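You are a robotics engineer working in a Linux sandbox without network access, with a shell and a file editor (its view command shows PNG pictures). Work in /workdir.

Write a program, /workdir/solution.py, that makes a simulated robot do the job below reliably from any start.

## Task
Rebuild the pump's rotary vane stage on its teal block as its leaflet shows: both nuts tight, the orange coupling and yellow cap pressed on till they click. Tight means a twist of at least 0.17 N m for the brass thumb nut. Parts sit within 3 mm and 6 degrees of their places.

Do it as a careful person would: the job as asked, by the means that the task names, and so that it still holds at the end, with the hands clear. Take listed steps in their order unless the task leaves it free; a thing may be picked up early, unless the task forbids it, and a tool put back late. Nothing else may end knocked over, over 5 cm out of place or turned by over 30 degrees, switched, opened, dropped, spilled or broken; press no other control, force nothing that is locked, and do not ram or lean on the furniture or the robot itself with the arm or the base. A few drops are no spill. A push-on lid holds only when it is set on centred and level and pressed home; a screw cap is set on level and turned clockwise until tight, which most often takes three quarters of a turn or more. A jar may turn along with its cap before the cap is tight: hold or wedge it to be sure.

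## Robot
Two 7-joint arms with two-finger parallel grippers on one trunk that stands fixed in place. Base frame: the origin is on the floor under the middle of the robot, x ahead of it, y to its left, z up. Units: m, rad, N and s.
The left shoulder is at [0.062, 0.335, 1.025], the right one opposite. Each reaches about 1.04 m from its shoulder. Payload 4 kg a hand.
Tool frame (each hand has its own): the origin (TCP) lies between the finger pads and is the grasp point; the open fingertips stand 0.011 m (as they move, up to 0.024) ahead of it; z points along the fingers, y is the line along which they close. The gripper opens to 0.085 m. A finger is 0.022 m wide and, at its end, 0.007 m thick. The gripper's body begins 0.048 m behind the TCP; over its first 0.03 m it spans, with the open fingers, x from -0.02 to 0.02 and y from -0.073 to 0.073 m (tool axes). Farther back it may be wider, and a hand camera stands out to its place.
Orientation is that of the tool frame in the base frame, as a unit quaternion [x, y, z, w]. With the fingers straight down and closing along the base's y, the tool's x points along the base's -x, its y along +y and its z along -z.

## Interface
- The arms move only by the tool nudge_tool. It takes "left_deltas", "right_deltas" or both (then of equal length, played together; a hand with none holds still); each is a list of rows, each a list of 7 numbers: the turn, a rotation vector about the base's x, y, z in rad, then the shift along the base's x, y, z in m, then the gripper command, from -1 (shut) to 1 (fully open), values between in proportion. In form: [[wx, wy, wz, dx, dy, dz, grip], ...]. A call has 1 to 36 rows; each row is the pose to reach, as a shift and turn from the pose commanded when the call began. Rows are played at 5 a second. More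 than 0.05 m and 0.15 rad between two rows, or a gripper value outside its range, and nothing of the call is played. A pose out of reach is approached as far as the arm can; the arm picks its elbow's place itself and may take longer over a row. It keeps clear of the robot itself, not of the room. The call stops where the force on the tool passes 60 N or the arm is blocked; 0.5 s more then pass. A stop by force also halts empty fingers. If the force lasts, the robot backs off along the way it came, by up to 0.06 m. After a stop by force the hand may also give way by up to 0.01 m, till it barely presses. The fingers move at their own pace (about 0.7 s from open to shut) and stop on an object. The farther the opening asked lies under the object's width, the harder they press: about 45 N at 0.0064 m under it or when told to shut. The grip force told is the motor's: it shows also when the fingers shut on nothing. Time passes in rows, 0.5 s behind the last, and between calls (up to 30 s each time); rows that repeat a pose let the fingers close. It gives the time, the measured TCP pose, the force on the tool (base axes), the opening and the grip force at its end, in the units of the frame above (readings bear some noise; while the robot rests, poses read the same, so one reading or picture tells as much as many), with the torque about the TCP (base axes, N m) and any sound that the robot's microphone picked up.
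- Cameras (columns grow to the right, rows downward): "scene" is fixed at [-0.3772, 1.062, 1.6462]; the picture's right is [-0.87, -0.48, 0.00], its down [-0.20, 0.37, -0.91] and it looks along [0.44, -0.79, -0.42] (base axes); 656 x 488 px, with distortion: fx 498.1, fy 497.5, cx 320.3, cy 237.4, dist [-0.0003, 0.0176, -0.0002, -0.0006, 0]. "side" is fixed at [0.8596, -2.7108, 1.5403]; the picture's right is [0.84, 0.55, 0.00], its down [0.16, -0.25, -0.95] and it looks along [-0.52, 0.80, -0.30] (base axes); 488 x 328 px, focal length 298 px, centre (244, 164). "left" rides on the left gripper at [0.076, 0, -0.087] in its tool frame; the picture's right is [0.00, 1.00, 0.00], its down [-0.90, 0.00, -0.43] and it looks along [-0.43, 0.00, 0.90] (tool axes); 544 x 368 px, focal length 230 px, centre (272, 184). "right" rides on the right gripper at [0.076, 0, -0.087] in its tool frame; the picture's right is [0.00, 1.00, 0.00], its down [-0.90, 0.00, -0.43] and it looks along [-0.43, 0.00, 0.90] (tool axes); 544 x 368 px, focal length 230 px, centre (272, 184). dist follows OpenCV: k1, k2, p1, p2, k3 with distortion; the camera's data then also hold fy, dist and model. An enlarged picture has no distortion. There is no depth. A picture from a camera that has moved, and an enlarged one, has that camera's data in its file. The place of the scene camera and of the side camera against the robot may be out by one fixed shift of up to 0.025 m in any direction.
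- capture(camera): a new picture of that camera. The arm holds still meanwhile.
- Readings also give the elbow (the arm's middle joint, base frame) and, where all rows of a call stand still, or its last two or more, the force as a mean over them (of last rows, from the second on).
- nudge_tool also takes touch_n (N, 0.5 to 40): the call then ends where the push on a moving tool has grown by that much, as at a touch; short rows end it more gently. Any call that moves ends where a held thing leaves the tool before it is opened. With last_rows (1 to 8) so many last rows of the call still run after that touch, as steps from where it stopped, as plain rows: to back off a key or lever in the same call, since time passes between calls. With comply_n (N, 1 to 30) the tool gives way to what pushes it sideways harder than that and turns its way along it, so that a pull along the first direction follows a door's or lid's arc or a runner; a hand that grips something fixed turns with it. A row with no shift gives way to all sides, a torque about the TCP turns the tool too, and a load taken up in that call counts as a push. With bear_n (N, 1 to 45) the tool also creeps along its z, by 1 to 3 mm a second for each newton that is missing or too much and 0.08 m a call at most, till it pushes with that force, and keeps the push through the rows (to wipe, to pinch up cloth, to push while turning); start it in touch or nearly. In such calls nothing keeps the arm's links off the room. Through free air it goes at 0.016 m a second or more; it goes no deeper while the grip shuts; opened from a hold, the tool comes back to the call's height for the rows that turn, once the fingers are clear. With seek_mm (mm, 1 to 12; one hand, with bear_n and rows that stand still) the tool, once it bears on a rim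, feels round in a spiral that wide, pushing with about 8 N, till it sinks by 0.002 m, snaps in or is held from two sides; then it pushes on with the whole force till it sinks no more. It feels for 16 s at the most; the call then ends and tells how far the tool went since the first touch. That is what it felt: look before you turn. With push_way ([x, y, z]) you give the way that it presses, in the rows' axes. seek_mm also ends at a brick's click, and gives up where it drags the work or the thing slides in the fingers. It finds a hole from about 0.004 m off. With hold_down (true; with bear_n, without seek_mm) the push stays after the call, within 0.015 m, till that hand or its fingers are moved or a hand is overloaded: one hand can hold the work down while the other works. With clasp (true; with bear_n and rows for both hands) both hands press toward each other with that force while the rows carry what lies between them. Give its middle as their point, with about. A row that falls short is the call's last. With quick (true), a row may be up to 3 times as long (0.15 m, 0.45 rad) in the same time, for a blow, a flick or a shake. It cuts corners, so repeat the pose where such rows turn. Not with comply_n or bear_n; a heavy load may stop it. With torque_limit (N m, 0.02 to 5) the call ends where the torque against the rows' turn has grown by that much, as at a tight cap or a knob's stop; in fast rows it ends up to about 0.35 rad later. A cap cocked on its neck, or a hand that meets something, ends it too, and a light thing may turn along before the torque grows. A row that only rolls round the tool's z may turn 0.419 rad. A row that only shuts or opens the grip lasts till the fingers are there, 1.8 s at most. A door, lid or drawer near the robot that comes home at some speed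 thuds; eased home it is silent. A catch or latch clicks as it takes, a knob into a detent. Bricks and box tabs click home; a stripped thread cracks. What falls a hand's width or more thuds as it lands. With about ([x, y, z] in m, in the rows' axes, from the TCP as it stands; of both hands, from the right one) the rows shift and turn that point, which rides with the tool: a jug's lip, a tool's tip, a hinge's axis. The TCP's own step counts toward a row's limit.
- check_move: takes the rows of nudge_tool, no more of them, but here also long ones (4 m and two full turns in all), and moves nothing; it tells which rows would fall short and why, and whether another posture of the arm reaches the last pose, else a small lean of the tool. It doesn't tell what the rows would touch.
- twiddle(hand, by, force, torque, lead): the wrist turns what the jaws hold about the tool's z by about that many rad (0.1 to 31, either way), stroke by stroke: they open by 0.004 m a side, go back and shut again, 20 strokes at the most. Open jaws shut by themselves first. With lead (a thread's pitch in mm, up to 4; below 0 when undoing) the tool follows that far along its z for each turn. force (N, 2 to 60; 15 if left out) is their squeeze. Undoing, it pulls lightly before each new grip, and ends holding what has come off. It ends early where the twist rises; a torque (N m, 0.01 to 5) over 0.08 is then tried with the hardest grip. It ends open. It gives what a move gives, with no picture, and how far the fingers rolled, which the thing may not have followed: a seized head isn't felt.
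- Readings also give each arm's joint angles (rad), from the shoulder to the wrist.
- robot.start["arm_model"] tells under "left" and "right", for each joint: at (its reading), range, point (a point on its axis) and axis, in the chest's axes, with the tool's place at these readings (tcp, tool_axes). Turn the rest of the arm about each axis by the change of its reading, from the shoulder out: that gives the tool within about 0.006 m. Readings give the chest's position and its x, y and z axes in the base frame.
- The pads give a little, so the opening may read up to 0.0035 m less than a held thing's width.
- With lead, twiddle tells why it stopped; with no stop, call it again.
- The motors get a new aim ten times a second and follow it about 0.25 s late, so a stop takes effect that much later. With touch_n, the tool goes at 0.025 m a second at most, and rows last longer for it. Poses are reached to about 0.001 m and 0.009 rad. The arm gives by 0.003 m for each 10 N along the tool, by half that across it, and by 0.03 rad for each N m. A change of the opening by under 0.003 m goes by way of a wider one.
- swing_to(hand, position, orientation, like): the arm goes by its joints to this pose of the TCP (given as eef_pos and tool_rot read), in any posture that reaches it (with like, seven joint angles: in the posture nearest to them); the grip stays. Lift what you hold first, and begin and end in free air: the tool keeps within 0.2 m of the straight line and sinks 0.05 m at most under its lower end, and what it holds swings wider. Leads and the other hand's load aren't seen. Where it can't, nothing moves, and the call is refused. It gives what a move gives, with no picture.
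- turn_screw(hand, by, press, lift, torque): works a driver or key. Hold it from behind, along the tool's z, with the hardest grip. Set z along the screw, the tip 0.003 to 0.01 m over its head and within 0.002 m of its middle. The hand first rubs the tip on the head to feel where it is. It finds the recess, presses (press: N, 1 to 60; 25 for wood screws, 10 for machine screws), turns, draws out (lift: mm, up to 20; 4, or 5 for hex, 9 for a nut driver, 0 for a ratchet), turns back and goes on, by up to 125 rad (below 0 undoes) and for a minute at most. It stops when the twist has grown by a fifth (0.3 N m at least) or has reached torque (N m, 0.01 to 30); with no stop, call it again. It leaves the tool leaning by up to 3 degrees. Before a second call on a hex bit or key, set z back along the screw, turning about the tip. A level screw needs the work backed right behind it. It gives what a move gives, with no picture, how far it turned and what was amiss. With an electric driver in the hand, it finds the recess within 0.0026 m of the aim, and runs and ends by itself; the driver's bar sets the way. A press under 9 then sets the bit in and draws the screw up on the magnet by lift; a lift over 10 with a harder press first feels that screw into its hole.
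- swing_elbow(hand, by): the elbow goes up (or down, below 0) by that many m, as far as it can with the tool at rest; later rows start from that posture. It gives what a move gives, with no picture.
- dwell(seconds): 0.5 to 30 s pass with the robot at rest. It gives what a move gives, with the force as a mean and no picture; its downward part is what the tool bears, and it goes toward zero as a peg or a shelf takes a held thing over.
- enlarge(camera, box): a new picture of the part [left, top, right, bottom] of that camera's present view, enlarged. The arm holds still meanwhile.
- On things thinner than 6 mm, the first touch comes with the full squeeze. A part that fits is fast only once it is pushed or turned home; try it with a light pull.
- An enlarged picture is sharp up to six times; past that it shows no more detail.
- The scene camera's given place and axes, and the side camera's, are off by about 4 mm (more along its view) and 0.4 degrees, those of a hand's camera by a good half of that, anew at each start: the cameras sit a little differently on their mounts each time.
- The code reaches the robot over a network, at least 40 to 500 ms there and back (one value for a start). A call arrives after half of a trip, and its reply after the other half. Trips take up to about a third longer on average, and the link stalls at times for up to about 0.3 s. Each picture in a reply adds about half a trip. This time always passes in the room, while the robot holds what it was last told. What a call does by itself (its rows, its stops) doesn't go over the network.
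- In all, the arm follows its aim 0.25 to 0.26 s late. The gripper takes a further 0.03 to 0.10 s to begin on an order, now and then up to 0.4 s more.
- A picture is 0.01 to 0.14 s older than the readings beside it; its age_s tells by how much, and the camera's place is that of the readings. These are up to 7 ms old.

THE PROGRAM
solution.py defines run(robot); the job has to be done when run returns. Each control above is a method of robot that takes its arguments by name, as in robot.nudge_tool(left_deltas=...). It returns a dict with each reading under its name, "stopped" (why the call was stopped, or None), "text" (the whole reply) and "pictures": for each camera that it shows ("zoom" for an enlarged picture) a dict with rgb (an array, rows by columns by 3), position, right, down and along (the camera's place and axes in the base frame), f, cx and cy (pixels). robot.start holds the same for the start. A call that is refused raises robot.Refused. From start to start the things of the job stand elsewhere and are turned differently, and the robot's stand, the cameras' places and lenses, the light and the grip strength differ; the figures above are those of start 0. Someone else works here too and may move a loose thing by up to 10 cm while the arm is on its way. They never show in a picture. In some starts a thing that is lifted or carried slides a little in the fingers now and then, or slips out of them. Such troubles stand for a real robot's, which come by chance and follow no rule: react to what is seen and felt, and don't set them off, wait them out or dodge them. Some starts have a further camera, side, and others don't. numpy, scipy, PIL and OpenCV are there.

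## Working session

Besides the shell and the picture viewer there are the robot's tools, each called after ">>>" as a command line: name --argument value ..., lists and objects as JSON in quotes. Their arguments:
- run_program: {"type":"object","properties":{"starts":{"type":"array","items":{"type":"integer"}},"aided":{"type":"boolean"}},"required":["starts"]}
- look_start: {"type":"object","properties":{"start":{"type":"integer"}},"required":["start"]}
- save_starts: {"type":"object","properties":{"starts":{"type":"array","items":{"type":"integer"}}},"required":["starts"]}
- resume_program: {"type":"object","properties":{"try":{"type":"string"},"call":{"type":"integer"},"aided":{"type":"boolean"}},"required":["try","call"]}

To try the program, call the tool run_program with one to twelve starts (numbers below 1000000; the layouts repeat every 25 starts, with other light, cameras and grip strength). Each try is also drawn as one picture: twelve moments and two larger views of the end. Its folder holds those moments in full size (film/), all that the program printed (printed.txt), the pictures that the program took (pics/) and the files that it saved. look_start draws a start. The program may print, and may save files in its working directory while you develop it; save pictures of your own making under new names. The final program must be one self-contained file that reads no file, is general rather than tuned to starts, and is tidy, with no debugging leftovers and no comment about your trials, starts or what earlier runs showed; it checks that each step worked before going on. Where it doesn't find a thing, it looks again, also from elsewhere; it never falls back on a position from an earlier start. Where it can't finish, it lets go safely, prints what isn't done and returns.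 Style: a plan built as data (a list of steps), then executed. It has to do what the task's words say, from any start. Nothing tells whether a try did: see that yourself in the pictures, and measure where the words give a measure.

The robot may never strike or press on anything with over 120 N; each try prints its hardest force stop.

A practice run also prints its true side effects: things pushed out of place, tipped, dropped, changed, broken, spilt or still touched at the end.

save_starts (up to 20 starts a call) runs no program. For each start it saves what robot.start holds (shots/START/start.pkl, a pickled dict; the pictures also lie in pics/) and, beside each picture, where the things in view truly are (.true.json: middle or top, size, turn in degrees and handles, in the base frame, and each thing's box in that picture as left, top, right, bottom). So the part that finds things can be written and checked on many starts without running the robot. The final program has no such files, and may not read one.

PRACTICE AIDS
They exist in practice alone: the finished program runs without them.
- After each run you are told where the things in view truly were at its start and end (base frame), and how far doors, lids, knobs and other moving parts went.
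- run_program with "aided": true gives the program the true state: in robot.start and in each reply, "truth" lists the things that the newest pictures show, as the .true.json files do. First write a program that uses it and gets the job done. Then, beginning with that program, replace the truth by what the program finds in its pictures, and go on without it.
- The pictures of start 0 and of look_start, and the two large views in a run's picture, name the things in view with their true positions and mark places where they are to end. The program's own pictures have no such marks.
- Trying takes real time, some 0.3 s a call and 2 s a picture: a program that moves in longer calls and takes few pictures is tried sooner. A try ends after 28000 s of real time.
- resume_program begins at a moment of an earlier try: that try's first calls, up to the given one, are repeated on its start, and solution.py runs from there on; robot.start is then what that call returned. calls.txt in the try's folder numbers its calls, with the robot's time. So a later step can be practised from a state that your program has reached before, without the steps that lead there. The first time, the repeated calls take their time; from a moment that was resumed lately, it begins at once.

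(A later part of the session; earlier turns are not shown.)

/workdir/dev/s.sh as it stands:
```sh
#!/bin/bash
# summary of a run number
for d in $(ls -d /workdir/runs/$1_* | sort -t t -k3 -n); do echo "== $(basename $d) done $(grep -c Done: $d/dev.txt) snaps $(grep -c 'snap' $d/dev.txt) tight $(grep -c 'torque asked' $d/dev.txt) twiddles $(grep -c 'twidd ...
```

>>> run_program --starts '[87,88,89,90,91,92,93,94,95,96,97,98]'

```text
start 87: the program ran to its end; ended at 1016 s after 415 calls; force stops 0; side effects: none; picture: runs/040_start87/film.png
truly, at the start (base frame, m): pump block middle [0.488, -0.244, 0.775], turned -89.0 degrees; pump stator middle [0.513, -0.044, 0.754], turned -50.0 degrees; slotted rotor middle [0.62, -0.408, 0.782], turned -75.0 degrees; pump vane middle [0.524, -0.433, 0.771], turned -75.0 degrees; pump vane middle [0.57, -0.421, 0.771], turned -75.0 degrees; stator cover middle [0.375, -0.06, 0.75], turned 116.0 degrees; inlet strainer middle [0.276, -0.3, 0.752], turned 119.0 degrees; exhaust poppet middle [0.477, -0.445, 0.757], turned -75.0 degrees; brass thumb nut middle [0.586, -0.165, 0.748], turned -35.0 degrees; brass thumb nut middle [0.355, -0.245, 0.748], turned -158.0 degrees; drive coupling middle [0.286, -0.23, 0.75], turned 18.0 degrees; exhaust cap middle [0.382, -0.175, 0.755], turned 132.0 degrees; funnel cup middle [0.45, -0.535, 0.774], turned -90.0 degrees; side-arm flask middle [0.542, -0.603, 0.792], turned 60.0 degrees; rubber bung middle [0.42, -0.625, 0.751], turned -90.0 degrees; rotor stand middle [0.548, -0.427, 0.753], turned -75.0 degrees
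truly, at the end (base frame, m): pump block middle [0.488, -0.244, 0.775], turned -89.0 degrees; pump stator middle [0.489, -0.244, 0.778], turned 91.0 degrees; slotted rotor middle [0.491, -0.244, 0.788], turned -89.0 degrees; stator cover middle [0.488, -0.244, 0.802], turned -89.0 degrees; inlet strainer middle [0.487, -0.153, 0.76], turned -150.0 degrees; brass thumb nut middle [0.489, -0.292, 0.808], turned 26.0 degrees; brass thumb nut middle [0.488, -0.196, 0.808], turned -124.0 degrees; drive coupling middle [0.491, -0.244, 0.823], turned 77.0 degrees; exhaust cap middle [0.49, -0.334, 0.779], turned 98.0 degrees; funnel cup middle [0.45, -0.535, 0.774], turned -90.0 degrees; funnel lid middle [0.345, -0.59, 0.753], turned -90.0 degrees; rubber bung middle [0.42, -0.625, 0.751], turned -90.0 degrees; side-arm flask middle [0.542, -0.603, 0.792], turned 60.0 degrees; rotor stand middle [0.548, -0.426, 0.753], turned -75.0 degrees; flask weight ring middle [0.47, -0.74, 0.753], turned -90.0 degrees

start 88: the program ran to its end; ended at 791 s after 349 calls; force stops 0; side effects: none; picture: runs/040_start88/film.png
truly, at the start (base frame, m): pump block middle [0.582, 0.205, 0.775], turned -93.0 degrees; pump stator middle [0.503, 0.397, 0.754], turned 109.0 degrees; slotted rotor middle [0.736, 0.135, 0.782], turned -46.0 degrees; pump vane middle [0.665, 0.065, 0.771], turned -46.0 degrees; stator cover middle [0.34, 0.226, 0.75], turned -16.0 degrees; inlet strainer middle [0.481, 0.076, 0.752], turned 29.0 degrees; exhaust poppet middle [0.629, 0.031, 0.757], turned -46.0 degrees; brass thumb nut middle [0.525, 0.047, 0.748], turned -92.0 degrees; brass thumb nut middle [0.817, 0.015, 0.748], turned 31.0 degrees; drive coupling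 middle [0.421, 0.278, 0.75], turned -146.0 degrees; exhaust cap middle [0.44, 0.112, 0.755], turned -117.0 degrees; rotary vane stage leaflet middle [0.752, 0.42, 0.873], turned -49.0 degrees; rotor stand middle [0.682, 0.083, 0.753], turned -46.0 degrees; funnel cup middle [0.767, -0.06, 0.774], turned -45.0 degrees; funnel lid middle [0.732, -0.173, 0.753], turned -45.0 degrees; rubber bung middle [0.81, -0.145, 0.751], turned -45.0 degrees
truly, at the end (base frame, m): pump block middle [0.582, 0.205, 0.775], turned -93.0 degrees; pump stator middle [0.582, 0.205, 0.778], turned 87.0 degrees; slotted rotor middle [0.585, 0.205, 0.788], turned -92.0 degrees; pump vane middle [0.585, 0.22, 0.777], turned -91.0 degrees; pump vane middle [0.585, 0.192, 0.777], turned 88.0 degrees; stator cover middle [0.582, 0.205, 0.802], turned -93.0 degrees; inlet strainer middle [0.587, 0.296, 0.76], turned 116.0 degrees; exhaust poppet middle [0.579, 0.115, 0.776], turned 13.0 degrees; brass thumb nut middle [0.58, 0.157, 0.808], turned -152.0 degrees; brass thumb nut middle [0.585, 0.253, 0.808], turned 47.0 degrees; drive coupling middle [0.585, 0.205, 0.824], turned 137.0 degrees; exhaust cap middle [0.578, 0.115, 0.779], turned -59.0 degrees

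start 89: the program ran to its end; ended at 811 s after 318 calls; force stops 0; side effects: none; picture: runs/040_start89/film.png
truly, at the start (base frame, m): pump block middle [0.59, -0.216, 0.775], turned 87.0 degrees; pump stator middle [0.633, -0.021, 0.754], turned -5.0 degrees; slotted rotor middle [0.66, -0.444, 0.782], turned -93.0 degrees; pump vane middle [0.561, -0.439, 0.771], turned -93.0 degrees; pump vane middle [0.608, -0.442, 0.771], turned -93.0 degrees; stator cover middle [0.407, -0.177, 0.75], turned 166.0 degrees; inlet strainer middle [0.34, -0.276, 0.752], turned -165.0 degrees; exhaust poppet middle [0.512, -0.437, 0.757], turned -93.0 degrees; brass thumb nut middle [0.49, -0.303, 0.748], turned 109.0 degrees; brass thumb nut middle [0.676, -0.214, 0.748], turned 27.0 degrees; drive coupling middle [0.424, -0.348, 0.75], turned -113.0 degrees; exhaust cap middle [0.663, -0.362, 0.755], turned -83.0 degrees; funnel cup middle [0.5, -0.535, 0.774], turned -90.0 degrees; side-arm flask middle [0.592, -0.602, 0.792], turned 60.0 degrees; rubber bung middle [0.47, -0.625, 0.751], turned -90.0 degrees; funnel lid middle [0.395, -0.59, 0.753], turned -90.0 degrees
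truly, at the end (base frame, m): pump block middle [0.59, -0.216, 0.775], turned 87.0 degrees; pump stator middle [0.59, -0.215, 0.778], turned 87.0 degrees; slotted rotor middle [0.588, -0.215, 0.788], turned -93.0 degrees; pump vane middle [0.589, -0.202, 0.777], turned 87.0 degrees; pump vane middle [0.587, -0.229, 0.777], turned 88.0 degrees; stator cover middle [0.591, -0.215, 0.802], turned 87.0 degrees; inlet strainer middle [0.586, -0.305, 0.76], turned 86.0 degrees; exhaust poppet middle [0.596, -0.126, 0.776], turned -124.0 degrees; brass thumb nut middle [0.588, -0.264, 0.808], turned 126.0 degrees; brass thumb nut middle [0.593, -0.168, 0.808], turned 33.0 degrees; drive coupling middle [0.588, -0.215, 0.823], turned -101.0 degrees; exhaust cap middle [0.596, -0.126, 0.779], turned -71.0 degrees; funnel lid middle [0.395, -0.59, 0.753], turned -90.0 degrees; funnel cup middle [0.5, -0.535, 0.774], turned -90.0 degrees; rubber bung middle [0.47, -0.625, 0.751], turned -90.0 degrees; side-arm flask middle [0.592, -0.602, 0.792], turned 60.0 degrees

start 90: the program ran to its end; ended at 915 s after 404 calls; force stops 0; side effects: none; picture: runs/040_start90/film.png
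truly, at the start (base frame, m): pump block middle [0.554, 0.109, 0.775], turned 20.0 degrees; pump stator middle [0.487, 0.262, 0.754], turned 64.0 degrees; slotted rotor middle [0.781, -0.04, 0.782], turned -42.0 degrees; pump vane middle [0.715, -0.114, 0.771], turned -42.0 degrees; pump vane middle [0.746, -0.079, 0.771], turned -42.0 degrees; stator cover middle [0.409, 0.011, 0.75], turned -42.0 degrees; inlet strainer middle [0.608, -0.252, 0.752], turned 24.0 degrees; exhaust poppet middle [0.683, -0.151, 0.757], turned -42.0 degrees; brass thumb nut middle [0.756, 0.02, 0.748], turned -61.0 degrees; brass thumb nut middle [0.408, 0.174, 0.748], turned 167.0 degrees; drive coupling middle [0.656, -0.065, 0.75], turned 13.0 degrees; exhaust cap middle [0.53, -0.102, 0.755], turned -26.0 degrees; funnel cup middle [0.767, -0.202, 0.774], turned -45.0 degrees; rotor stand middle [0.732, -0.095, 0.753], turned -42.0 degrees; funnel lid middle [0.732, -0.315, 0.753], turned -45.0 degrees; rubber bung middle [0.81, -0.286, 0.751], turned -45.0 degrees
truly, at the end (base frame, m): pump block middle [0.554, 0.109, 0.775], turned 20.0 degrees; pump stator middle [0.554, 0.109, 0.778], turned 20.0 degrees; slotted rotor middle [0.554, 0.112, 0.788], turned 19.0 degrees; stator cover middle [0.554, 0.109, 0.802], turned 20.0 degrees; inlet strainer middle [0.469, 0.078, 0.76], turned 47.0 degrees; exhaust poppet middle [0.638, 0.139, 0.776], turned -39.0 degrees; brass thumb nut middle [0.509, 0.093, 0.808], turned -112.0 degrees; brass thumb nut middle [0.599, 0.125, 0.808], turned 112.0 degrees; drive coupling middle [0.554, 0.112, 0.823], turned 18.0 degrees; exhaust cap middle [0.639, 0.139, 0.779], turned 8.0 degrees; door lever middle [0.538, 0.766, 1.021],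 turned to -0.0 degrees (shut 0.0, open 40.0); door middle [0.334, 0.97, 0.999], turned to 0.0 degrees (shut 0.0, open 100.0)
truly, parts that move: door lever turns from 0 (shut) to 40 (open) degrees: -0 at the start, -0 to -0 on the way, -0 at the end; door turns from 0 (shut) to 100 (open) degrees: 0 at the start, 0 to 0 on the way, 0 at the end

start 91: the program ran to its end; ended at 4417 s after 1000 calls; force stops 0; side effects: none; picture: runs/040_start91/film.png
truly, at the start (base frame, m): pump block middle [0.508, 0.212, 0.775], turned 145.0 degrees; pump stator middle [0.613, 0.287, 0.754], turned 133.0 degrees; slotted rotor middle [0.766, 0.061, 0.782], turned -53.0 degrees; pump vane middle [0.687, 0.001, 0.771], turned -53.0 degrees; pump vane middle [0.725, 0.029, 0.771], turned -53.0 degrees; stator cover middle [0.348, 0.148, 0.75], turned -54.0 degrees; inlet strainer middle [0.523, -0.032, 0.752], turned 137.0 degrees; exhaust poppet middle [0.648, -0.028, 0.757], turned -53.0 degrees; brass thumb nut middle [0.491, 0.05, 0.748], turned 22.0 degrees; brass thumb nut middle [0.332, 0.289, 0.748], turned -28.0 degrees; drive coupling middle [0.435, 0.027, 0.75], turned -55.0 degrees; exhaust cap middle [0.705, 0.209, 0.755], turned -88.0 degrees; rotary vane stage leaflet middle [0.772, 0.425, 0.873], turned -43.0 degrees; rotor stand middle [0.707, 0.016, 0.753], turned -53.0 degrees; funnel cup middle [0.767, -0.06, 0.774], turned -45.0 degrees; funnel lid middle [0.732, -0.173, 0.753], turned -45.0 degrees
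truly, at the end (base frame, m): pump block middle [0.508, 0.212, 0.775], turned 145.0 degrees; pump stator middle [0.508, 0.211, 0.778], turned 144.0 degrees; slotted rotor middle [0.506, 0.209, 0.788], turned -35.0 degrees; stator cover middle [0.508, 0.212, 0.802], turned 144.0 degrees; inlet strainer middle [0.523, -0.032, 0.752], turned 137.0 degrees; exhaust poppet middle [0.648, -0.028, 0.757], turned -53.0 degrees; brass thumb nut middle [0.489, 0.049, 0.748], turned 16.0 degrees; brass thumb nut middle [0.332, 0.289, 0.748], turned -28.0 degrees; drive coupling middle [0.467, 0.241, 0.81], turned -80.0 degrees; exhaust cap middle [0.705, 0.209, 0.755], turned -88.0 degrees

start 92: the program ran to its end; ended at 988 s after 377 calls; force stops 0; side effects: none; picture: runs/040_start92/film.png
truly, at the start (base frame, m): pump block middle [0.497, -0.254, 0.775], turned -97.0 degrees; pump stator middle [0.615, -0.228, 0.754], turned 99.0 degrees; slotted rotor middle [0.63, -0.453, 0.782], turned -74.0 degrees; pump vane middle [0.534, -0.48, 0.771], turned -74.0 degrees; pump vane middle [0.58, -0.467, 0.771], turned -74.0 degrees; stator cover middle [0.572, -0.06, 0.75], turned -151.0 degrees; inlet strainer middle [0.371, -0.459, 0.752], turned -66.0 degrees; exhaust poppet middle [0.487, -0.493, 0.757], turned -74.0 degrees; brass thumb nut middle [0.369, -0.124, 0.748], turned 159.0 degrees; brass thumb nut middle [0.276, -0.266, 0.748], turned -111.0 degrees; drive coupling middle [0.279, -0.49, 0.75], turned -134.0 degrees; exhaust cap middle [0.371, -0.208, 0.755], turned -101.0 degrees; funnel cup middle [0.45, -0.585, 0.774], turned -90.0 degrees; funnel lid middle [0.345, -0.64, 0.753], turned -90.0 degrees; rubber bung middle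 [0.42, -0.675, 0.751], turned -90.0 degrees; side-arm flask middle [0.541, -0.653, 0.792], turned 60.0 degrees
truly, at the end (base frame, m): pump block middle [0.497, -0.254, 0.775], turned -97.0 degrees; pump stator middle [0.498, -0.254, 0.778], turned -97.0 degrees; slotted rotor middle [0.5, -0.255, 0.788], turned -96.0 degrees; pump vane middle [0.502, -0.241, 0.777], turned 83.0 degrees; pump vane middle [0.499, -0.267, 0.777], turned 84.0 degrees; stator cover middle [0.498, -0.254, 0.802], turned -97.0 degrees; inlet strainer middle [0.509, -0.164, 0.76], turned 3.0 degrees; exhaust poppet middle [0.486, -0.344, 0.776], turned -19.0 degrees; brass thumb nut middle [0.491, -0.302, 0.808], turned 109.0 degrees; brass thumb nut middle [0.504, -0.207, 0.808], turned -54.0 degrees; drive coupling middle [0.5, -0.255, 0.823], turned -96.0 degrees; exhaust cap middle [0.486, -0.344, 0.779], turned -168.0 degrees; funnel cup middle [0.45, -0.585, 0.774], turned -90.0 degrees; funnel lid middle [0.345, -0.64, 0.753], turned -90.0 degrees; rubber bung middle [0.42, -0.675, 0.751], turned -90.0 degrees; side-arm flask middle [0.541, -0.653, 0.792], turned 60.0 degrees

start 93: the program ran to its end; ended at 932 s after 329 calls; force stops 0; side effects: none; picture: runs/040_start93/film.png
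truly, at the start (base frame, m): pump block middle [0.627, 0.162, 0.775], turned -141.0 degrees; pump stator middle [0.513, 0.262, 0.754], turned 154.0 degrees; slotted rotor middle [0.752, 0.134, 0.782], turned -47.0 degrees; pump vane middle [0.68, 0.067, 0.771], turned -47.0 degrees; pump vane middle [0.714, 0.099, 0.771], turned -47.0 degrees; stator cover middle [0.36, 0.178, 0.75], turned -53.0 degrees; inlet strainer middle [0.545, -0.031, 0.752], turned 28.0 degrees; exhaust poppet middle [0.644, 0.034, 0.757], turned -47.0 degrees; brass thumb nut middle [0.434, 0.055, 0.748], turned 162.0 degrees; brass thumb nut middle [0.567, 0.324, 0.748], turned -171.0 degrees; drive coupling middle [0.83, 0.056, 0.75], turned 136.0 degrees; exhaust cap middle [0.68, -0.101, 0.755], turned -104.0 degrees; rotary vane stage leaflet middle [0.75, 0.416, 0.873], turned -43.0 degrees
truly, at the end (base frame, m): pump block middle [0.627, 0.162, 0.775], turned -141.0 degrees; pump stator middle [0.628, 0.162, 0.778], turned -141.0 degrees; slotted rotor middle [0.629, 0.16, 0.788], turned 39.0 degrees; pump vane middle [0.64, 0.168, 0.777], turned 39.0 degrees; pump vane middle [0.619, 0.151, 0.777], turned 39.0 degrees; stator cover middle [0.627, 0.162, 0.802], turned -141.0 degrees; inlet strainer middle [0.698, 0.218, 0.76], turned 66.0 degrees; exhaust poppet middle [0.557, 0.106, 0.776], turned -20.0 degrees; brass thumb nut middle [0.665, 0.192, 0.808], turned 160.0 degrees; brass thumb nut middle [0.59, 0.132, 0.808], turned 142.0 degrees; drive coupling middle [0.628, 0.16, 0.824], turned 130.0 degrees; exhaust cap middle [0.557, 0.105, 0.779], turned -141.0 degrees; door lever middle [0.538, 0.907, 1.021], turned to -0.0 degrees (shut 0.0, open 40.0)
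truly, parts that move: door lever turns from 0 (shut) to 40 (open) degrees: -0 at the start, -0 to -0 on the way, -0 at the end

start 94: the program ran to its end; ended at 1018 s after 394 calls; force stops 0; side effects: none; picture: runs/040_start94/film.png
truly, at the start (base frame, m): pump block middle [0.475, -0.258, 0.775], turned -93.0 degrees; pump stator middle [0.511, -0.049, 0.754], turned -92.0 degrees; slotted rotor middle [0.523, -0.462, 0.782], turned -94.0 degrees; pump vane middle [0.424, -0.456, 0.771], turned -94.0 degrees; pump vane middle [0.471, -0.458, 0.771], turned -94.0 degrees; stator cover middle [0.358, -0.082, 0.75], turned -104.0 degrees; inlet strainer middle [0.361, 0.023, 0.752], turned 75.0 degrees; exhaust poppet middle [0.375, -0.452, 0.757], turned -94.0 degrees; brass thumb nut middle [0.339, -0.195, 0.748], turned -27.0 degrees; brass thumb nut middle [0.617, -0.345, 0.748], turned 155.0 degrees; drive coupling middle [0.597, -0.111, 0.75], turned -25.0 degrees; exhaust cap middle [0.349, -0.324, 0.755], turned -97.0 degrees; funnel cup middle [0.45, -0.535, 0.774], turned -90.0 degrees; rotor stand middle [0.449, -0.457, 0.753], turned -94.0 degrees; funnel lid middle [0.345, -0.59, 0.753], turned -90.0 degrees; side-arm flask middle [0.541, -0.603, 0.792], turned 60.0 degrees
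truly, at the end (base frame, m): pump block middle [0.475, -0.258, 0.775], turned -93.0 degrees; pump stator middle [0.475, -0.259, 0.778], turned -93.0 degrees; slotted rotor middle [0.478, -0.258, 0.788], turned -92.0 degrees; pump vane middle [0.477, -0.274, 0.777], turned 87.0 degrees; stator cover middle [0.475, -0.258, 0.802], turned -93.0 degrees; inlet strainer middle [0.479, -0.168, 0.76], turned 131.0 degrees; brass thumb nut middle [0.473, -0.306, 0.808], turned -60.0 degrees; brass thumb nut middle [0.478, -0.21, 0.808], turned 113.0 degrees; drive coupling middle [0.478, -0.258, 0.823], turned -59.0 degrees; exhaust cap middle [0.471, -0.348, 0.779], turned -10.0 degrees; funnel cup middle [0.45, -0.535, 0.774], turned -90.0 degrees; funnel lid middle [0.345, -0.59, 0.753], turned -90.0 degrees; rubber bung middle [0.42, -0.625, 0.751], turned -90.0 degrees; rotor stand middle [0.449, -0.457, 0.753], turned -94.0 degrees; side-arm flask middle [0.541, -0.603, 0.792], turned 60.0 degrees; flask weight ring middle [0.47, -0.74, 0.753], turned -90.0 degrees

start 95: the program ran to its end; ended at 969 s after 348 calls; force stops 0; side effects: none; picture: runs/040_start95/film.png
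truly, at the start (base frame, m): pump block middle [0.578, 0.095, 0.775], turned -43.0 degrees; pump stator middle [0.524, 0.31, 0.754], turned -27.0 degrees; slotted rotor middle [0.766, 0.018, 0.782], turned -36.0 degrees; pump vane middle [0.708, -0.063, 0.771], turned -36.0 degrees; pump vane middle [0.736, -0.024, 0.771], turned -36.0 degrees; stator cover middle [0.329, 0.109, 0.75], turned -12.0 degrees; inlet strainer middle [0.6, 0.219, 0.752], turned -63.0 degrees; exhaust poppet middle [0.679, -0.102, 0.757], turned -36.0 degrees; brass thumb nut middle [0.476, 0.007, 0.748], turned 4.0 degrees; brass thumb nut middle [0.551, 0.009, 0.748], turned 152.0 degrees; drive coupling middle [0.67, 0.199, 0.75], turned 101.0 degrees; exhaust cap middle [0.42, 0.06, 0.755], turned -122.0 degrees; funnel lid middle [0.732, -0.244, 0.753], turned -45.0 degrees; funnel cup middle [0.767, -0.131, 0.774], turned -45.0 degrees; rotor stand middle [0.723, -0.042, 0.753], turned -36.0 degrees; rubber bung middle [0.81, -0.216, 0.751], turned -45.0 degrees
truly, at the end (base frame, m): pump block middle [0.578, 0.095, 0.775], turned -43.0 degrees; pump stator middle [0.577, 0.095, 0.778], turned -43.0 degrees; slotted rotor middle [0.58, 0.096, 0.788], turned -43.0 degrees; stator cover middle [0.578, 0.095, 0.802], turned -43.0 degrees; inlet strainer middle [0.512, 0.156, 0.76], turned -76.0 degrees; brass thumb nut middle [0.543, 0.128, 0.808], turned -21.0 degrees; brass thumb nut middle [0.613, 0.062, 0.808], turned 125.0 degrees; drive coupling middle [0.58, 0.096, 0.824], turned 105.0 degrees; exhaust cap middle [0.643, 0.033, 0.779], turned -120.0 degrees

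start 96: the program ran to its end; ended at 795 s after 340 calls; force stops 0; side effects: none; picture: runs/040_start96/film.png
truly, at the start (base frame, m): pump block middle [0.619, -0.027, 0.775], turned -70.0 degrees; pump stator middle [0.421, -0.038, 0.754], turned 133.0 degrees; slotted rotor middle [0.765, -0.144, 0.782], turned -42.0 degrees; pump vane middle [0.698, -0.217, 0.771], turned -42.0 degrees; pump vane middle [0.73, -0.182, 0.771], turned -42.0 degrees; stator cover middle [0.473, 0.09, 0.75], turned -119.0 degrees; inlet strainer middle [0.573, 0.245, 0.752], turned 133.0 degrees; exhaust poppet middle [0.665, -0.253, 0.757], turned -42.0 degrees; brass thumb nut middle [0.512, -0.188, 0.748], turned -98.0 degrees; brass thumb nut middle [0.367, 0.098, 0.748], turned 72.0 degrees; drive coupling middle [0.675, 0.084, 0.75], turned 73.0 degrees; exhaust cap middle [0.761, 0.007, 0.755], turned 26.0 degrees; rotor stand middle [0.715, -0.198, 0.753], turned -42.0 degrees; funnel cup middle [0.803, -0.237, 0.774], turned -45.0 degrees; rotary vane stage leaflet middle [0.882, 0.195, 0.873], turned -44.0 degrees; funnel lid middle [0.767, -0.35, 0.753], turned -45.0 degrees
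truly, at the end (base frame, m): pump block middle [0.619, -0.027, 0.775], turned -70.0 degrees; pump stator middle [0.619, -0.027, 0.778], turned 110.0 degrees; slotted rotor middle [0.622, -0.026, 0.788], turned -70.0 degrees; pump vane middle [0.617, -0.013, 0.777], turned 111.0 degrees; pump vane middle [0.627, -0.039, 0.777], turned 110.0 degrees; stator cover middle [0.619, -0.027, 0.802], turned -70.0 degrees; inlet strainer middle [0.59, 0.058, 0.76], turned 108.0 degrees; exhaust poppet middle [0.65, -0.112, 0.776], turned -71.0 degrees; brass thumb nut middle [0.635, -0.072, 0.808], turned -17.0 degrees; brass thumb nut middle [0.603, 0.018, 0.808], turned 73.0 degrees; drive coupling middle [0.622, -0.026, 0.823], turned 152.0 degrees; exhaust cap middle [0.649, -0.112, 0.779], turned 32.0 degrees; door middle [0.369, 0.935, 0.999], turned to 0.0 degrees (shut 0.0, open 100.0)
truly, parts that move: door turns from 0 (shut) to 100 (open) degrees: 0 at the start, 0 to 0 on the way, 0 at the end

start 97: the program ran to its end; ended at 893 s after 339 calls; force stops 0; side effects: none; picture: runs/040_start97/film.png
truly, at the start (base frame, m): pump block middle [0.644, -0.01, 0.775], turned -44.0 degrees; pump stator middle [0.642, 0.186, 0.754], turned -47.0 degrees; slotted rotor middle [0.848, -0.079, 0.782], turned -55.0 degrees; pump vane middle [0.767, -0.136, 0.771], turned -55.0 degrees; pump vane middle [0.805, -0.109, 0.771], turned -55.0 degrees; stator cover middle [0.417, 0.017, 0.75], turned -110.0 degrees; inlet strainer middle [0.496, 0.223, 0.752], turned 132.0 degrees; exhaust poppet middle [0.727, -0.164, 0.757], turned -55.0 degrees; brass thumb nut middle [0.497, 0.144, 0.748], turned 176.0 degrees; brass thumb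 nut middle [0.657, -0.187, 0.748], turned 121.0 degrees; drive coupling middle [0.631, -0.115, 0.75], turned -31.0 degrees; exhaust cap middle [0.489, -0.08, 0.755], turned 116.0 degrees; rotary vane stage leaflet middle [0.84, 0.285, 0.873], turned -43.0 degrees
truly, at the end (base frame, m): pump block middle [0.644, -0.01, 0.775], turned -44.0 degrees; pump stator middle [0.644, -0.01, 0.778], turned -44.0 degrees; pump vane middle [0.655, -0.017, 0.777], turned 135.0 degrees; stator cover middle [0.644, -0.01, 0.802], turned -44.0 degrees; inlet strainer middle [0.58, 0.052, 0.76], turned 58.0 degrees; exhaust poppet middle [0.709, -0.072, 0.776], turned -60.0 degrees; brass thumb nut middle [0.61, 0.024, 0.808], turned -162.0 degrees; brass thumb nut middle [0.679, -0.043, 0.808], turned 63.0 degrees; drive coupling middle [0.646, -0.008, 0.824], turned -76.0 degrees; exhaust cap middle [0.709, -0.072, 0.779], turned -2.0 degrees; door lever middle [0.609, 0.766, 1.021], turned to -0.0 degrees (shut 0.0, open 40.0)
truly, parts that move: door lever turns from 0 (shut) to 40 (open) degrees: -0 at the start, -0 to -0 on the way, -0 at the end

start 98: the program ran to its end; ended at 911 s after 373 calls; force stops 0; side effects: none; picture: runs/040_start98/film.png
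truly, at the start (base frame, m): pump block middle [0.574, 0.166, 0.775], turned -48.0 degrees; pump stator middle [0.441, 0.373, 0.754], turned -132.0 degrees; slotted rotor middle [0.761, 0.097, 0.782], turned -51.0 degrees; pump vane middle [0.684, 0.034, 0.771], turned -51.0 degrees; pump vane middle [0.721, 0.064, 0.771], turned -51.0 degrees; stator cover middle [0.371, 0.174, 0.75], turned 58.0 degrees; inlet strainer middle [0.434, 0.251, 0.752], turned -151.0 degrees; exhaust poppet middle [0.646, 0.004, 0.757], turned -51.0 degrees; brass thumb nut middle [0.657, 0.266, 0.748], turned -33.0 degrees; brass thumb nut middle [0.514, 0.448, 0.748], turned 127.0 degrees; drive coupling middle [0.59, 0.361, 0.75], turned 120.0 degrees; exhaust cap middle [0.517, 0.093, 0.755], turned 30.0 degrees; rotary vane stage leaflet middle [0.768, 0.406, 0.873], turned -49.0 degrees
truly, at the end (base frame, m): pump block middle [0.574, 0.166, 0.775], turned -48.0 degrees; pump stator middle [0.575, 0.165, 0.778], turned 132.0 degrees; stator cover middle [0.575, 0.165, 0.802], turned -48.0 degrees; inlet strainer middle [0.514, 0.232, 0.76], turned 162.0 degrees; brass thumb nut middle [0.606, 0.13, 0.808], turned -55.0 degrees; brass thumb nut middle [0.542, 0.201, 0.808], turned 157.0 degrees; drive coupling middle [0.576, 0.167, 0.823], turned 176.0 degrees; exhaust cap middle [0.635, 0.099, 0.779], turned 42.0 degrees; door lever middle [0.538, 0.907, 1.021], turned to -0.0 degrees (shut 0.0, open 40.0)
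truly, parts that move: door lever turns from 0 (shut) to 40 (open) degrees: -0 at the start, -0 to -0 on the way, -0 at the end
```

```bash
cd /workdir; R=$(ls runs | tail -1 | cut -c1-3); dev/s.sh $R; cd dev; python t25.py $R
```

```text
== 040_start87 done 11 snaps 2 tight 2 twiddles 6 seeks 0 [415 t1016] END cpu 98.10
[211 t498] the thumb nut does not show where it was
[225 t528] EXAMINE thumb nut [338.61 -306.33 740.21] yaw -0.4 tilt 0.0
[285 t791] HOLD False [-0.13 -0.08 -0.5] [-0.01 2.74 -0.] q=0.84 0.0259
[358 t901] the cap has slipped out of the fingers
[369 t920] EXAMINE cap [395.42 -168.65 755.15] yaw -159.4 tilt 90.0
[387 t967] SETDOWN cap [375. -150. 740.21] yaw -150.0 tilt 0.0
[400 t993] HOLD False [-1.68 -0.04 2.22] [0.03 -0.07 0.] q=0.96 0.0295
== 040_start88 done 11 snaps 2 tight 2 twiddles 6 seeks 1 [349 t790] END cpu 65.212
[162 t229] HOLD False [-0.09 -0.14 0.14] [-1.16 1.15 4.02] q=0.97 0.0239
== 040_start89 done 11 snaps 2 tight 2 twiddles 6 seeks 0 [318 t811] END cpu 55.215
== 040_start90 done 11 snaps 2 tight 2 twiddles 6 seeks 0 [404 t915] END cpu 98.154
[72 t125] SETDOWN stator [600. 0. 740.26] yaw 30.0 tilt 0.0
[246 t524] the thumb nut does not show where it was
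[260 t550] EXAMINE thumb nut [755.47 20.09 740.26] yaw -0.6 tilt 0.0
== 040_start91 done 5 snaps 0 tight 0 twiddles 32 seeks 0 [1000 t4417] END cpu 1337
[56 t82] Not seen so far: rotor stand
[56 t82] Not seen so far: rotor
[56 t82] Not seen so far: vane
[56 t82] Not seen so far: coupling
[56 t82] Not seen so far: poppet
[66 t100] the stator has slipped out of the fingers
[91 t123] EXAMINE stator [611.74 289.19 739.84] yaw 132.7 tilt 0.0
[150 t354] EXAMINE rotor [766.77 61.03 745.79] yaw 126.9 tilt 0.3
[160 t389] the rotor has slipped out of the fingers
[184 t460] EXAMINE rotor [669.19 111.94 759.68] yaw 130.5 tilt 90.0
[246 t603] EXAMINE vane [725.18 29.69 757.4] yaw 128.8 tilt 0.5
[251 t616] EXAMINE vane [687.66 1.36 756.98] yaw 126.9 tilt 0.5
[368 t812] EXAMINE cap [704.43 208.65 740.05] yaw -1.2 tilt 0.0
[372 t821] EXAMINE strainer [523.31 -31.92 740.05] yaw -0.2 tilt 0.0
[376 t829] EXAMINE thumb nut [435.22 29.01 740.71] yaw -0.1 tilt 5.4
[386 t847] the thumb nut has slipped out of the fingers
[399 t868] EXAMINE thumb nut None
[428 t910] the thumb nut does not show where it was
[479 t1039] EXAMINE thumb nut None
[483 t1049] EXAMINE thumb nut None
[483 t1049] no thumb nut shows from anywhere
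[491 t1064] the thumb nut does not show where it was
[568 t1290] EXAMINE thumb nut [469.88 237.71 804.94] yaw 176.3 tilt 4.0
[623 t1911] the thumb nut does not show on its place
[693 t2574] EXAMINE thumb nut None
[697 t2584] EXAMINE thumb nut None
[697 t2584] no thumb nut shows from anywhere
[828 t3444] EXAMINE thumb nut None
[828 t3444] no thumb nut shows from anywhere
[903 t4117] EXAMINE thumb nut None
[907 t4126] EXAMINE thumb nut None
[907 t4126] no thumb nut shows from anywhere
[999 t4403] no thumb nut shows from anywhere
[999 t4403] Gave up: Trouble('9 tries did not do it')
[999 t4403] Not done: first nut on and tight; second nut on and tight; coupling pressed on the shaft; strainer into IN; poppet into OUT; cap pressed o
== 040_start92 done 11 snaps 2 tight 2 twiddles 6 seeks 1 [377 t988] END cpu 65.159
[74 t149] SETDOWN stator [465. -90. 740.47] yaw -120.0 tilt 0.0
[86 t179] UNWIND left [1.3 -0.34 1.59 1.78 0.35 1.37 -0.39] [-0.62 0.09 -0.01 1.74 0. 1.32 -0.01] None
== 040_start93 done 11 snaps 2 tight 2 twiddles 6 seeks 2 [329 t932] END cpu 60.383
[71 t134] HOLD False [-1.54 0.14 6.98] [0.09 -0.66 -2.31] q=0.86 0.0096
== 040_start94 done 11 snaps 2 tight 2 twiddles 6 seeks 0 [394 t1018] END cpu 104.3
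[181 t319] the thumb nut has slipped out of the fingers
[206 t380] EXAMINE thumb nut [616.41 -343.58 739.5] yaw 0.0 tilt 0.8
== 040_start95 done 11 snaps 2 tight 2 twiddles 6 seeks 0 [348 t969] END cpu 68.131
== 040_start96 done 11 snaps 2 tight 2 twiddles 6 seeks 0 [340 t795] END cpu 59.247
== 040_start97 done 11 snaps 2 tight 2 twiddles 6 seeks 1 [339 t893] END cpu 62.713
== 040_start98 done 11 snaps 2 tight 2 twiddles 6 seeks 1 [373 t911] END cpu 97.636
[64 t117] SETDOWN stator [675. 210. 739.73] yaw 0.0 tilt 0.0
[176 t289] the cover does not show where it was
[189 t315] EXAMINE cover [405.2 109.47 739.36] yaw 60.7 tilt 0.0
x_final x_release short tilt lean_out cam_out again
cam -1 lean 0 final [12.9 13.1 13.2 13.2 13.4 13.4 13.6 13.8 15.  16. ] rel 12.9 0.3 short {11, 12, 13}
cam -1 lean 8 final [13.3] rel 13.7 0.0 short {13}
cam -1 lean 16 final [12.7 13.3 13.6 14. ] rel 13.1 0.4 short {12, 13, 22}
cam -1 lean 32 final [13.9] rel 13.6 0.0 short {23}
cam 1 lean -8 final [13.7] rel 13.4 0.0 short {23}
cam 1 lean 0 final [12.9 13.  13.6 13.7 13.7 13.7 14.5] rel 13.4 0.5 short {12, 13}
again diff [-0.2 -0.2 -0.1 -0.1 -0.1  0.   0.   0.   0.1  0.1  0.1  0.2]
[10.  -2.7 -0.   2.1 -0.6]
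```

```bash
cd /workdir && ls && ls runs | tail -30 && wc -l src/*.py && ls runs/040_start91 && ls runs/040_start91/pics | head -30
```

```text
dev
dev.txt
old
pics
runs
shots
snaps.pkl
solution.py
src
start0
037_start77
037_start80
038_start12
038_start13
038_start14
038_start15
038_start17
038_start19
038_start20
038_start22
039_start12
039_start13
039_start14
039_start15
039_start17
039_start19
039_start20
039_start22
040_start87
040_start88
040_start89
040_start90
040_start91
040_start92
040_start93
040_start94
040_start95
040_start96
040_start97
040_start98
    84 src/10_frames.py
   127 src/20_shape.py
   189 src/25_parts.py
   340 src/30_vision.py
   262 src/40_arm.py
   359 src/50_bench.py
   607 src/60_fitter.py
    47 src/70_plan.py
  2015 total
calls.txt
dev.txt
film
film.png
fit_007.jpg
fit_008.jpg
fit_010.jpg
fit_012.jpg
fit_014.jpg
fit_016.jpg
fit_018.jpg
fit_023.jpg
fit_024.jpg
fit_025.jpg
fit_026.jpg
fit_027.jpg
fit_028.jpg
fit_032.jpg
fit_033.jpg
fit_034.jpg
fit_038.jpg
fit_042.jpg
fit_043.jpg
fit_044.jpg
fit_048.jpg
fit_052.jpg
fit_056.jpg
fit_058.jpg
fit_060.jpg
fit_064.jpg
fit_071.jpg
fit_072.jpg
fit_073.jpg
fit_074.jpg
fit_075.jpg
fit_076.jpg
fit_077.jpg
fit_078.jpg
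fit_079.jpg
fit_080.jpg
fit_081.jpg
fit_082.jpg
fit_083.jpg
fit_084.jpg
fit_085.jpg
fit_086.jpg
fit_087.jpg
fit_091.jpg
fit_093.jpg
fit_095.jpg
fit_099.jpg
fit_102.jpg
fit_103.jpg
fit_105.jpg
fit_108.jpg
fit_113.jpg
fit_114.jpg
fit_119.jpg
fit_120.jpg
fit_121.jpg
fit_122.jpg
fit_123.jpg
fit_124.jpg
fit_125.jpg
fit_126.jpg
fit_127.jpg
fit_128.jpg
fit_129.jpg
fit_130.jpg
fit_131.jpg
fit_132.jpg
fit_133.jpg
fit_137.jpg
fit_138.jpg
fit_139.jpg
fit_140.jpg
fit_141.jpg
fit_142.jpg
fit_143.jpg
fit_144.jpg
fit_145.jpg
fit_146.jpg
fit_150.jpg
fit_152.jpg
fit_154.jpg
fit_158.jpg
fit_165.jpg
fit_166.jpg
fit_167.jpg
fit_168.jpg
fit_169.jpg
fit_170.jpg
fit_171.jpg
fit_172.jpg
fit_173.jpg
fit_174.jpg
fit_175.jpg
fit_176.jpg
fit_177.jpg
fit_178.jpg
fit_179.jpg
fit_180.jpg
fit_184.jpg
fit_186.jpg
fit_188.jpg
fit_192.jpg
fit_195.jpg
fit_196.jpg
fit_198.jpg
fit_201.jpg
fit_206.jpg
fit_207.jpg
fit_209.jpg
fit_210.jpg
fit_212.jpg
fit_214.jpg
fit_218.jpg
fit_222.jpg
fit_223.jpg
fit_228.jpg
fit_229.jpg
fit_230.jpg
fit_231.jpg
fit_232.jpg
fit_233.jpg
fit_234.jpg
fit_235.jpg
fit_236.jpg
fit_237.jpg
fit_238.jpg
fit_239.jpg
fit_240.jpg
fit_241.jpg
fit_246.jpg
fit_251.jpg
fit_253.jpg
fit_255.jpg
fit_262.jpg
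fit_264.jpg
fit_276.jpg
fit_277.jpg
fit_279.jpg
fit_281.jpg
fit_288.jpg
fit_290.jpg
fit_299.jpg
fit_300.jpg
fit_305.jpg
fit_307.jpg
fit_309.jpg
fit_311.jpg
fit_313.jpg
fit_316.jpg
fit_318.jpg
fit_322.jpg
fit_326.jpg
fit_327.jpg
fit_329.jpg
fit_332.jpg
fit_337.jpg
fit_338.jpg
fit_345.jpg
fit_346.jpg
fit_347.jpg
fit_348.jpg
fit_349.jpg
fit_350.jpg
fit_351.jpg
fit_352.jpg
fit_353.jpg
fit_354.jpg
fit_355.jpg
fit_359.jpg
fit_360.jpg
fit_361.jpg
fit_362.jpg
fit_363.jpg
fit_364.jpg
fit_368.jpg
fit_372.jpg
fit_376.jpg
fit_378.jpg
fit_380.jpg
fit_384.jpg
fit_390.jpg
fit_391.jpg
fit_392.jpg
fit_393.jpg
fit_394.jpg
fit_395.jpg
fit_399.jpg
fit_402.jpg
fit_404.jpg
fit_408.jpg
fit_411.jpg
fit_412.jpg
fit_414.jpg
fit_417.jpg
fit_422.jpg
fit_423.jpg
fit_425.jpg
fit_426.jpg
fit_428.jpg
fit_430.jpg
fit_431.jpg
fit_433.jpg
fit_434.jpg
fit_438.jpg
fit_439.jpg
fit_440.jpg
fit_441.jpg
fit_442.jpg
fit_443.jpg
fit_444.jpg
fit_445.jpg
fit_446.jpg
fit_447.jpg
fit_448.jpg
fit_449.jpg
fit_450.jpg
fit_454.jpg
fit_455.jpg
fit_459.jpg
fit_460.jpg
fit_461.jpg
fit_462.jpg
fit_466.jpg
fit_467.jpg
fit_468.jpg
fit_469.jpg
fit_470.jpg
fit_474.jpg
fit_475.jpg
fit_479.jpg
fit_483.jpg
fit_485.jpg
fit_486.jpg
fit_488.jpg
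fit_489.jpg
fit_491.jpg
fit_493.jpg
fit_494.jpg
fit_496.jpg
fit_497.jpg
fit_501.jpg
fit_502.jpg
fit_503.jpg
fit_504.jpg
fit_505.jpg
fit_506.jpg
fit_507.jpg
fit_508.jpg
fit_509.jpg
fit_513.jpg
fit_514.jpg
fit_515.jpg
fit_519.jpg
fit_520.jpg
fit_521.jpg
fit_522.jpg
fit_523.jpg
fit_524.jpg
fit_528.jpg
fit_529.jpg
fit_530.jpg
fit_531.jpg
fit_532.jpg
fit_536.jpg
fit_540.jpg
fit_541.jpg
fit_542.jpg
fit_543.jpg
fit_544.jpg
fit_548.jpg
fit_549.jpg
fit_550.jpg
fit_554.jpg
fit_555.jpg
fit_556.jpg
fit_557.jpg
fit_558.jpg
fit_562.jpg
fit_563.jpg
fit_564.jpg
fit_568.jpg
fit_570.jpg
fit_572.jpg
fit_576.jpg
fit_579.jpg
fit_580.jpg
fit_582.jpg
fit_585.jpg
fit_614.jpg
fit_615.jpg
fit_619.jpg
fit_620.jpg
fit_622.jpg
fit_623.jpg
fit_625.jpg
fit_626.jpg
fit_628.jpg
fit_629.jpg
fit_631.jpg
fit_633.jpg
fit_637.jpg
fit_664.jpg
fit_665.jpg
fit_669.jpg
fit_670.jpg
fit_672.jpg
fit_673.jpg
fit_677.jpg
fit_678.jpg
fit_679.jpg
fit_680.jpg
fit_681.jpg
fit_682.jpg
fit_683.jpg
fit_684.jpg
fit_688.jpg
fit_689.jpg
fit_693.jpg
fit_697.jpg
fit_699.jpg
fit_700.jpg
fit_702.jpg
fit_703.jpg
fit_705.jpg
fit_707.jpg
fit_711.jpg
fit_738.jpg
fit_739.jpg
fit_743.jpg
fit_744.jpg
fit_746.jpg
fit_747.jpg
fit_751.jpg
fit_752.jpg
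fit_753.jpg
fit_754.jpg
fit_755.jpg
fit_756.jpg
fit_757.jpg
fit_758.jpg
fit_762.jpg
fit_763.jpg
fit_764.jpg
fit_768.jpg
fit_769.jpg
fit_770.jpg
fit_771.jpg
fit_772.jpg
fit_773.jpg
fit_774.jpg
fit_775.jpg
fit_776.jpg
fit_777.jpg
fit_778.jpg
fit_782.jpg
fit_783.jpg
fit_784.jpg
fit_785.jpg
fit_786.jpg
fit_787.jpg
fit_788.jpg
fit_792.jpg
fit_793.jpg
fit_794.jpg
fit_795.jpg
fit_799.jpg
fit_800.jpg
fit_801.jpg
fit_802.jpg
fit_803.jpg
fit_807.jpg
fit_808.jpg
fit_809.jpg
fit_810.jpg
fit_811.jpg
fit_812.jpg
fit_816.jpg
fit_817.jpg
fit_818.jpg
fit_819.jpg
fit_820.jpg
fit_824.jpg
fit_828.jpg
fit_830.jpg
fit_831.jpg
fit_833.jpg
fit_834.jpg
fit_836.jpg
fit_838.jpg
fit_842.jpg
fit_869.jpg
fit_870.jpg
fit_874.jpg
fit_875.jpg
fit_877.jpg
fit_878.jpg
fit_882.jpg
fit_883.jpg
fit_884.jpg
fit_885.jpg
fit_889.jpg
fit_890.jpg
fit_891.jpg
fit_892.jpg
fit_893.jpg
fit_894.jpg
fit_898.jpg
fit_899.jpg
fit_903.jpg
fit_907.jpg
fit_909.jpg
fit_910.jpg
fit_912.jpg
fit_913.jpg
fit_917.jpg
fit_918.jpg
fit_919.jpg
fit_920.jpg
fit_921.jpg
fit_922.jpg
fit_923.jpg
fit_927.jpg
fit_928.jpg
fit_929.jpg
fit_933.jpg
fit_934.jpg
fit_935.jpg
fit_936.jpg
fit_937.jpg
fit_938.jpg
fit_939.jpg
fit_940.jpg
fit_941.jpg
fit_942.jpg
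fit_943.jpg
fit_947.jpg
fit_948.jpg
fit_949.jpg
fit_950.jpg
fit_951.jpg
fit_952.jpg
fit_953.jpg
fit_954.jpg
fit_958.jpg
fit_959.jpg
fit_960.jpg
fit_964.jpg
fit_965.jpg
fit_966.jpg
fit_967.jpg
fit_968.jpg
fit_969.jpg
fit_970.jpg
fit_971.jpg
fit_972.jpg
fit_976.jpg
fit_977.jpg
fit_978.jpg
fit_979.jpg
fit_980.jpg
fit_981.jpg
fit_982.jpg
fit_983.jpg
fit_984.jpg
fit_988.jpg
fit_989.jpg
fit_990.jpg
fit_991.jpg
fit_992.jpg
fit_993.jpg
fit_994.jpg
fit_998.jpg
fit_999.jpg
log.pkl
pics
printed.txt
snaps.pkl
solution.py
000_left.json
000_left.png
000_right.json
000_right.png
000_scene.json
000_scene.png
000_side.json
000_side.png
007_left.json
007_left.png
009_left.json
009_left.png
010_zoom.json
010_zoom.png
013_zoom.json
013_zoom.png
015_zoom.json
015_zoom.png
018_zoom.json
018_zoom.png
020_zoom.json
020_zoom.png
023_zoom.json
023_zoom.png
025_left.json
025_left.png
028_left.json
028_left.png
029_zoom.json
029_zoom.png
```

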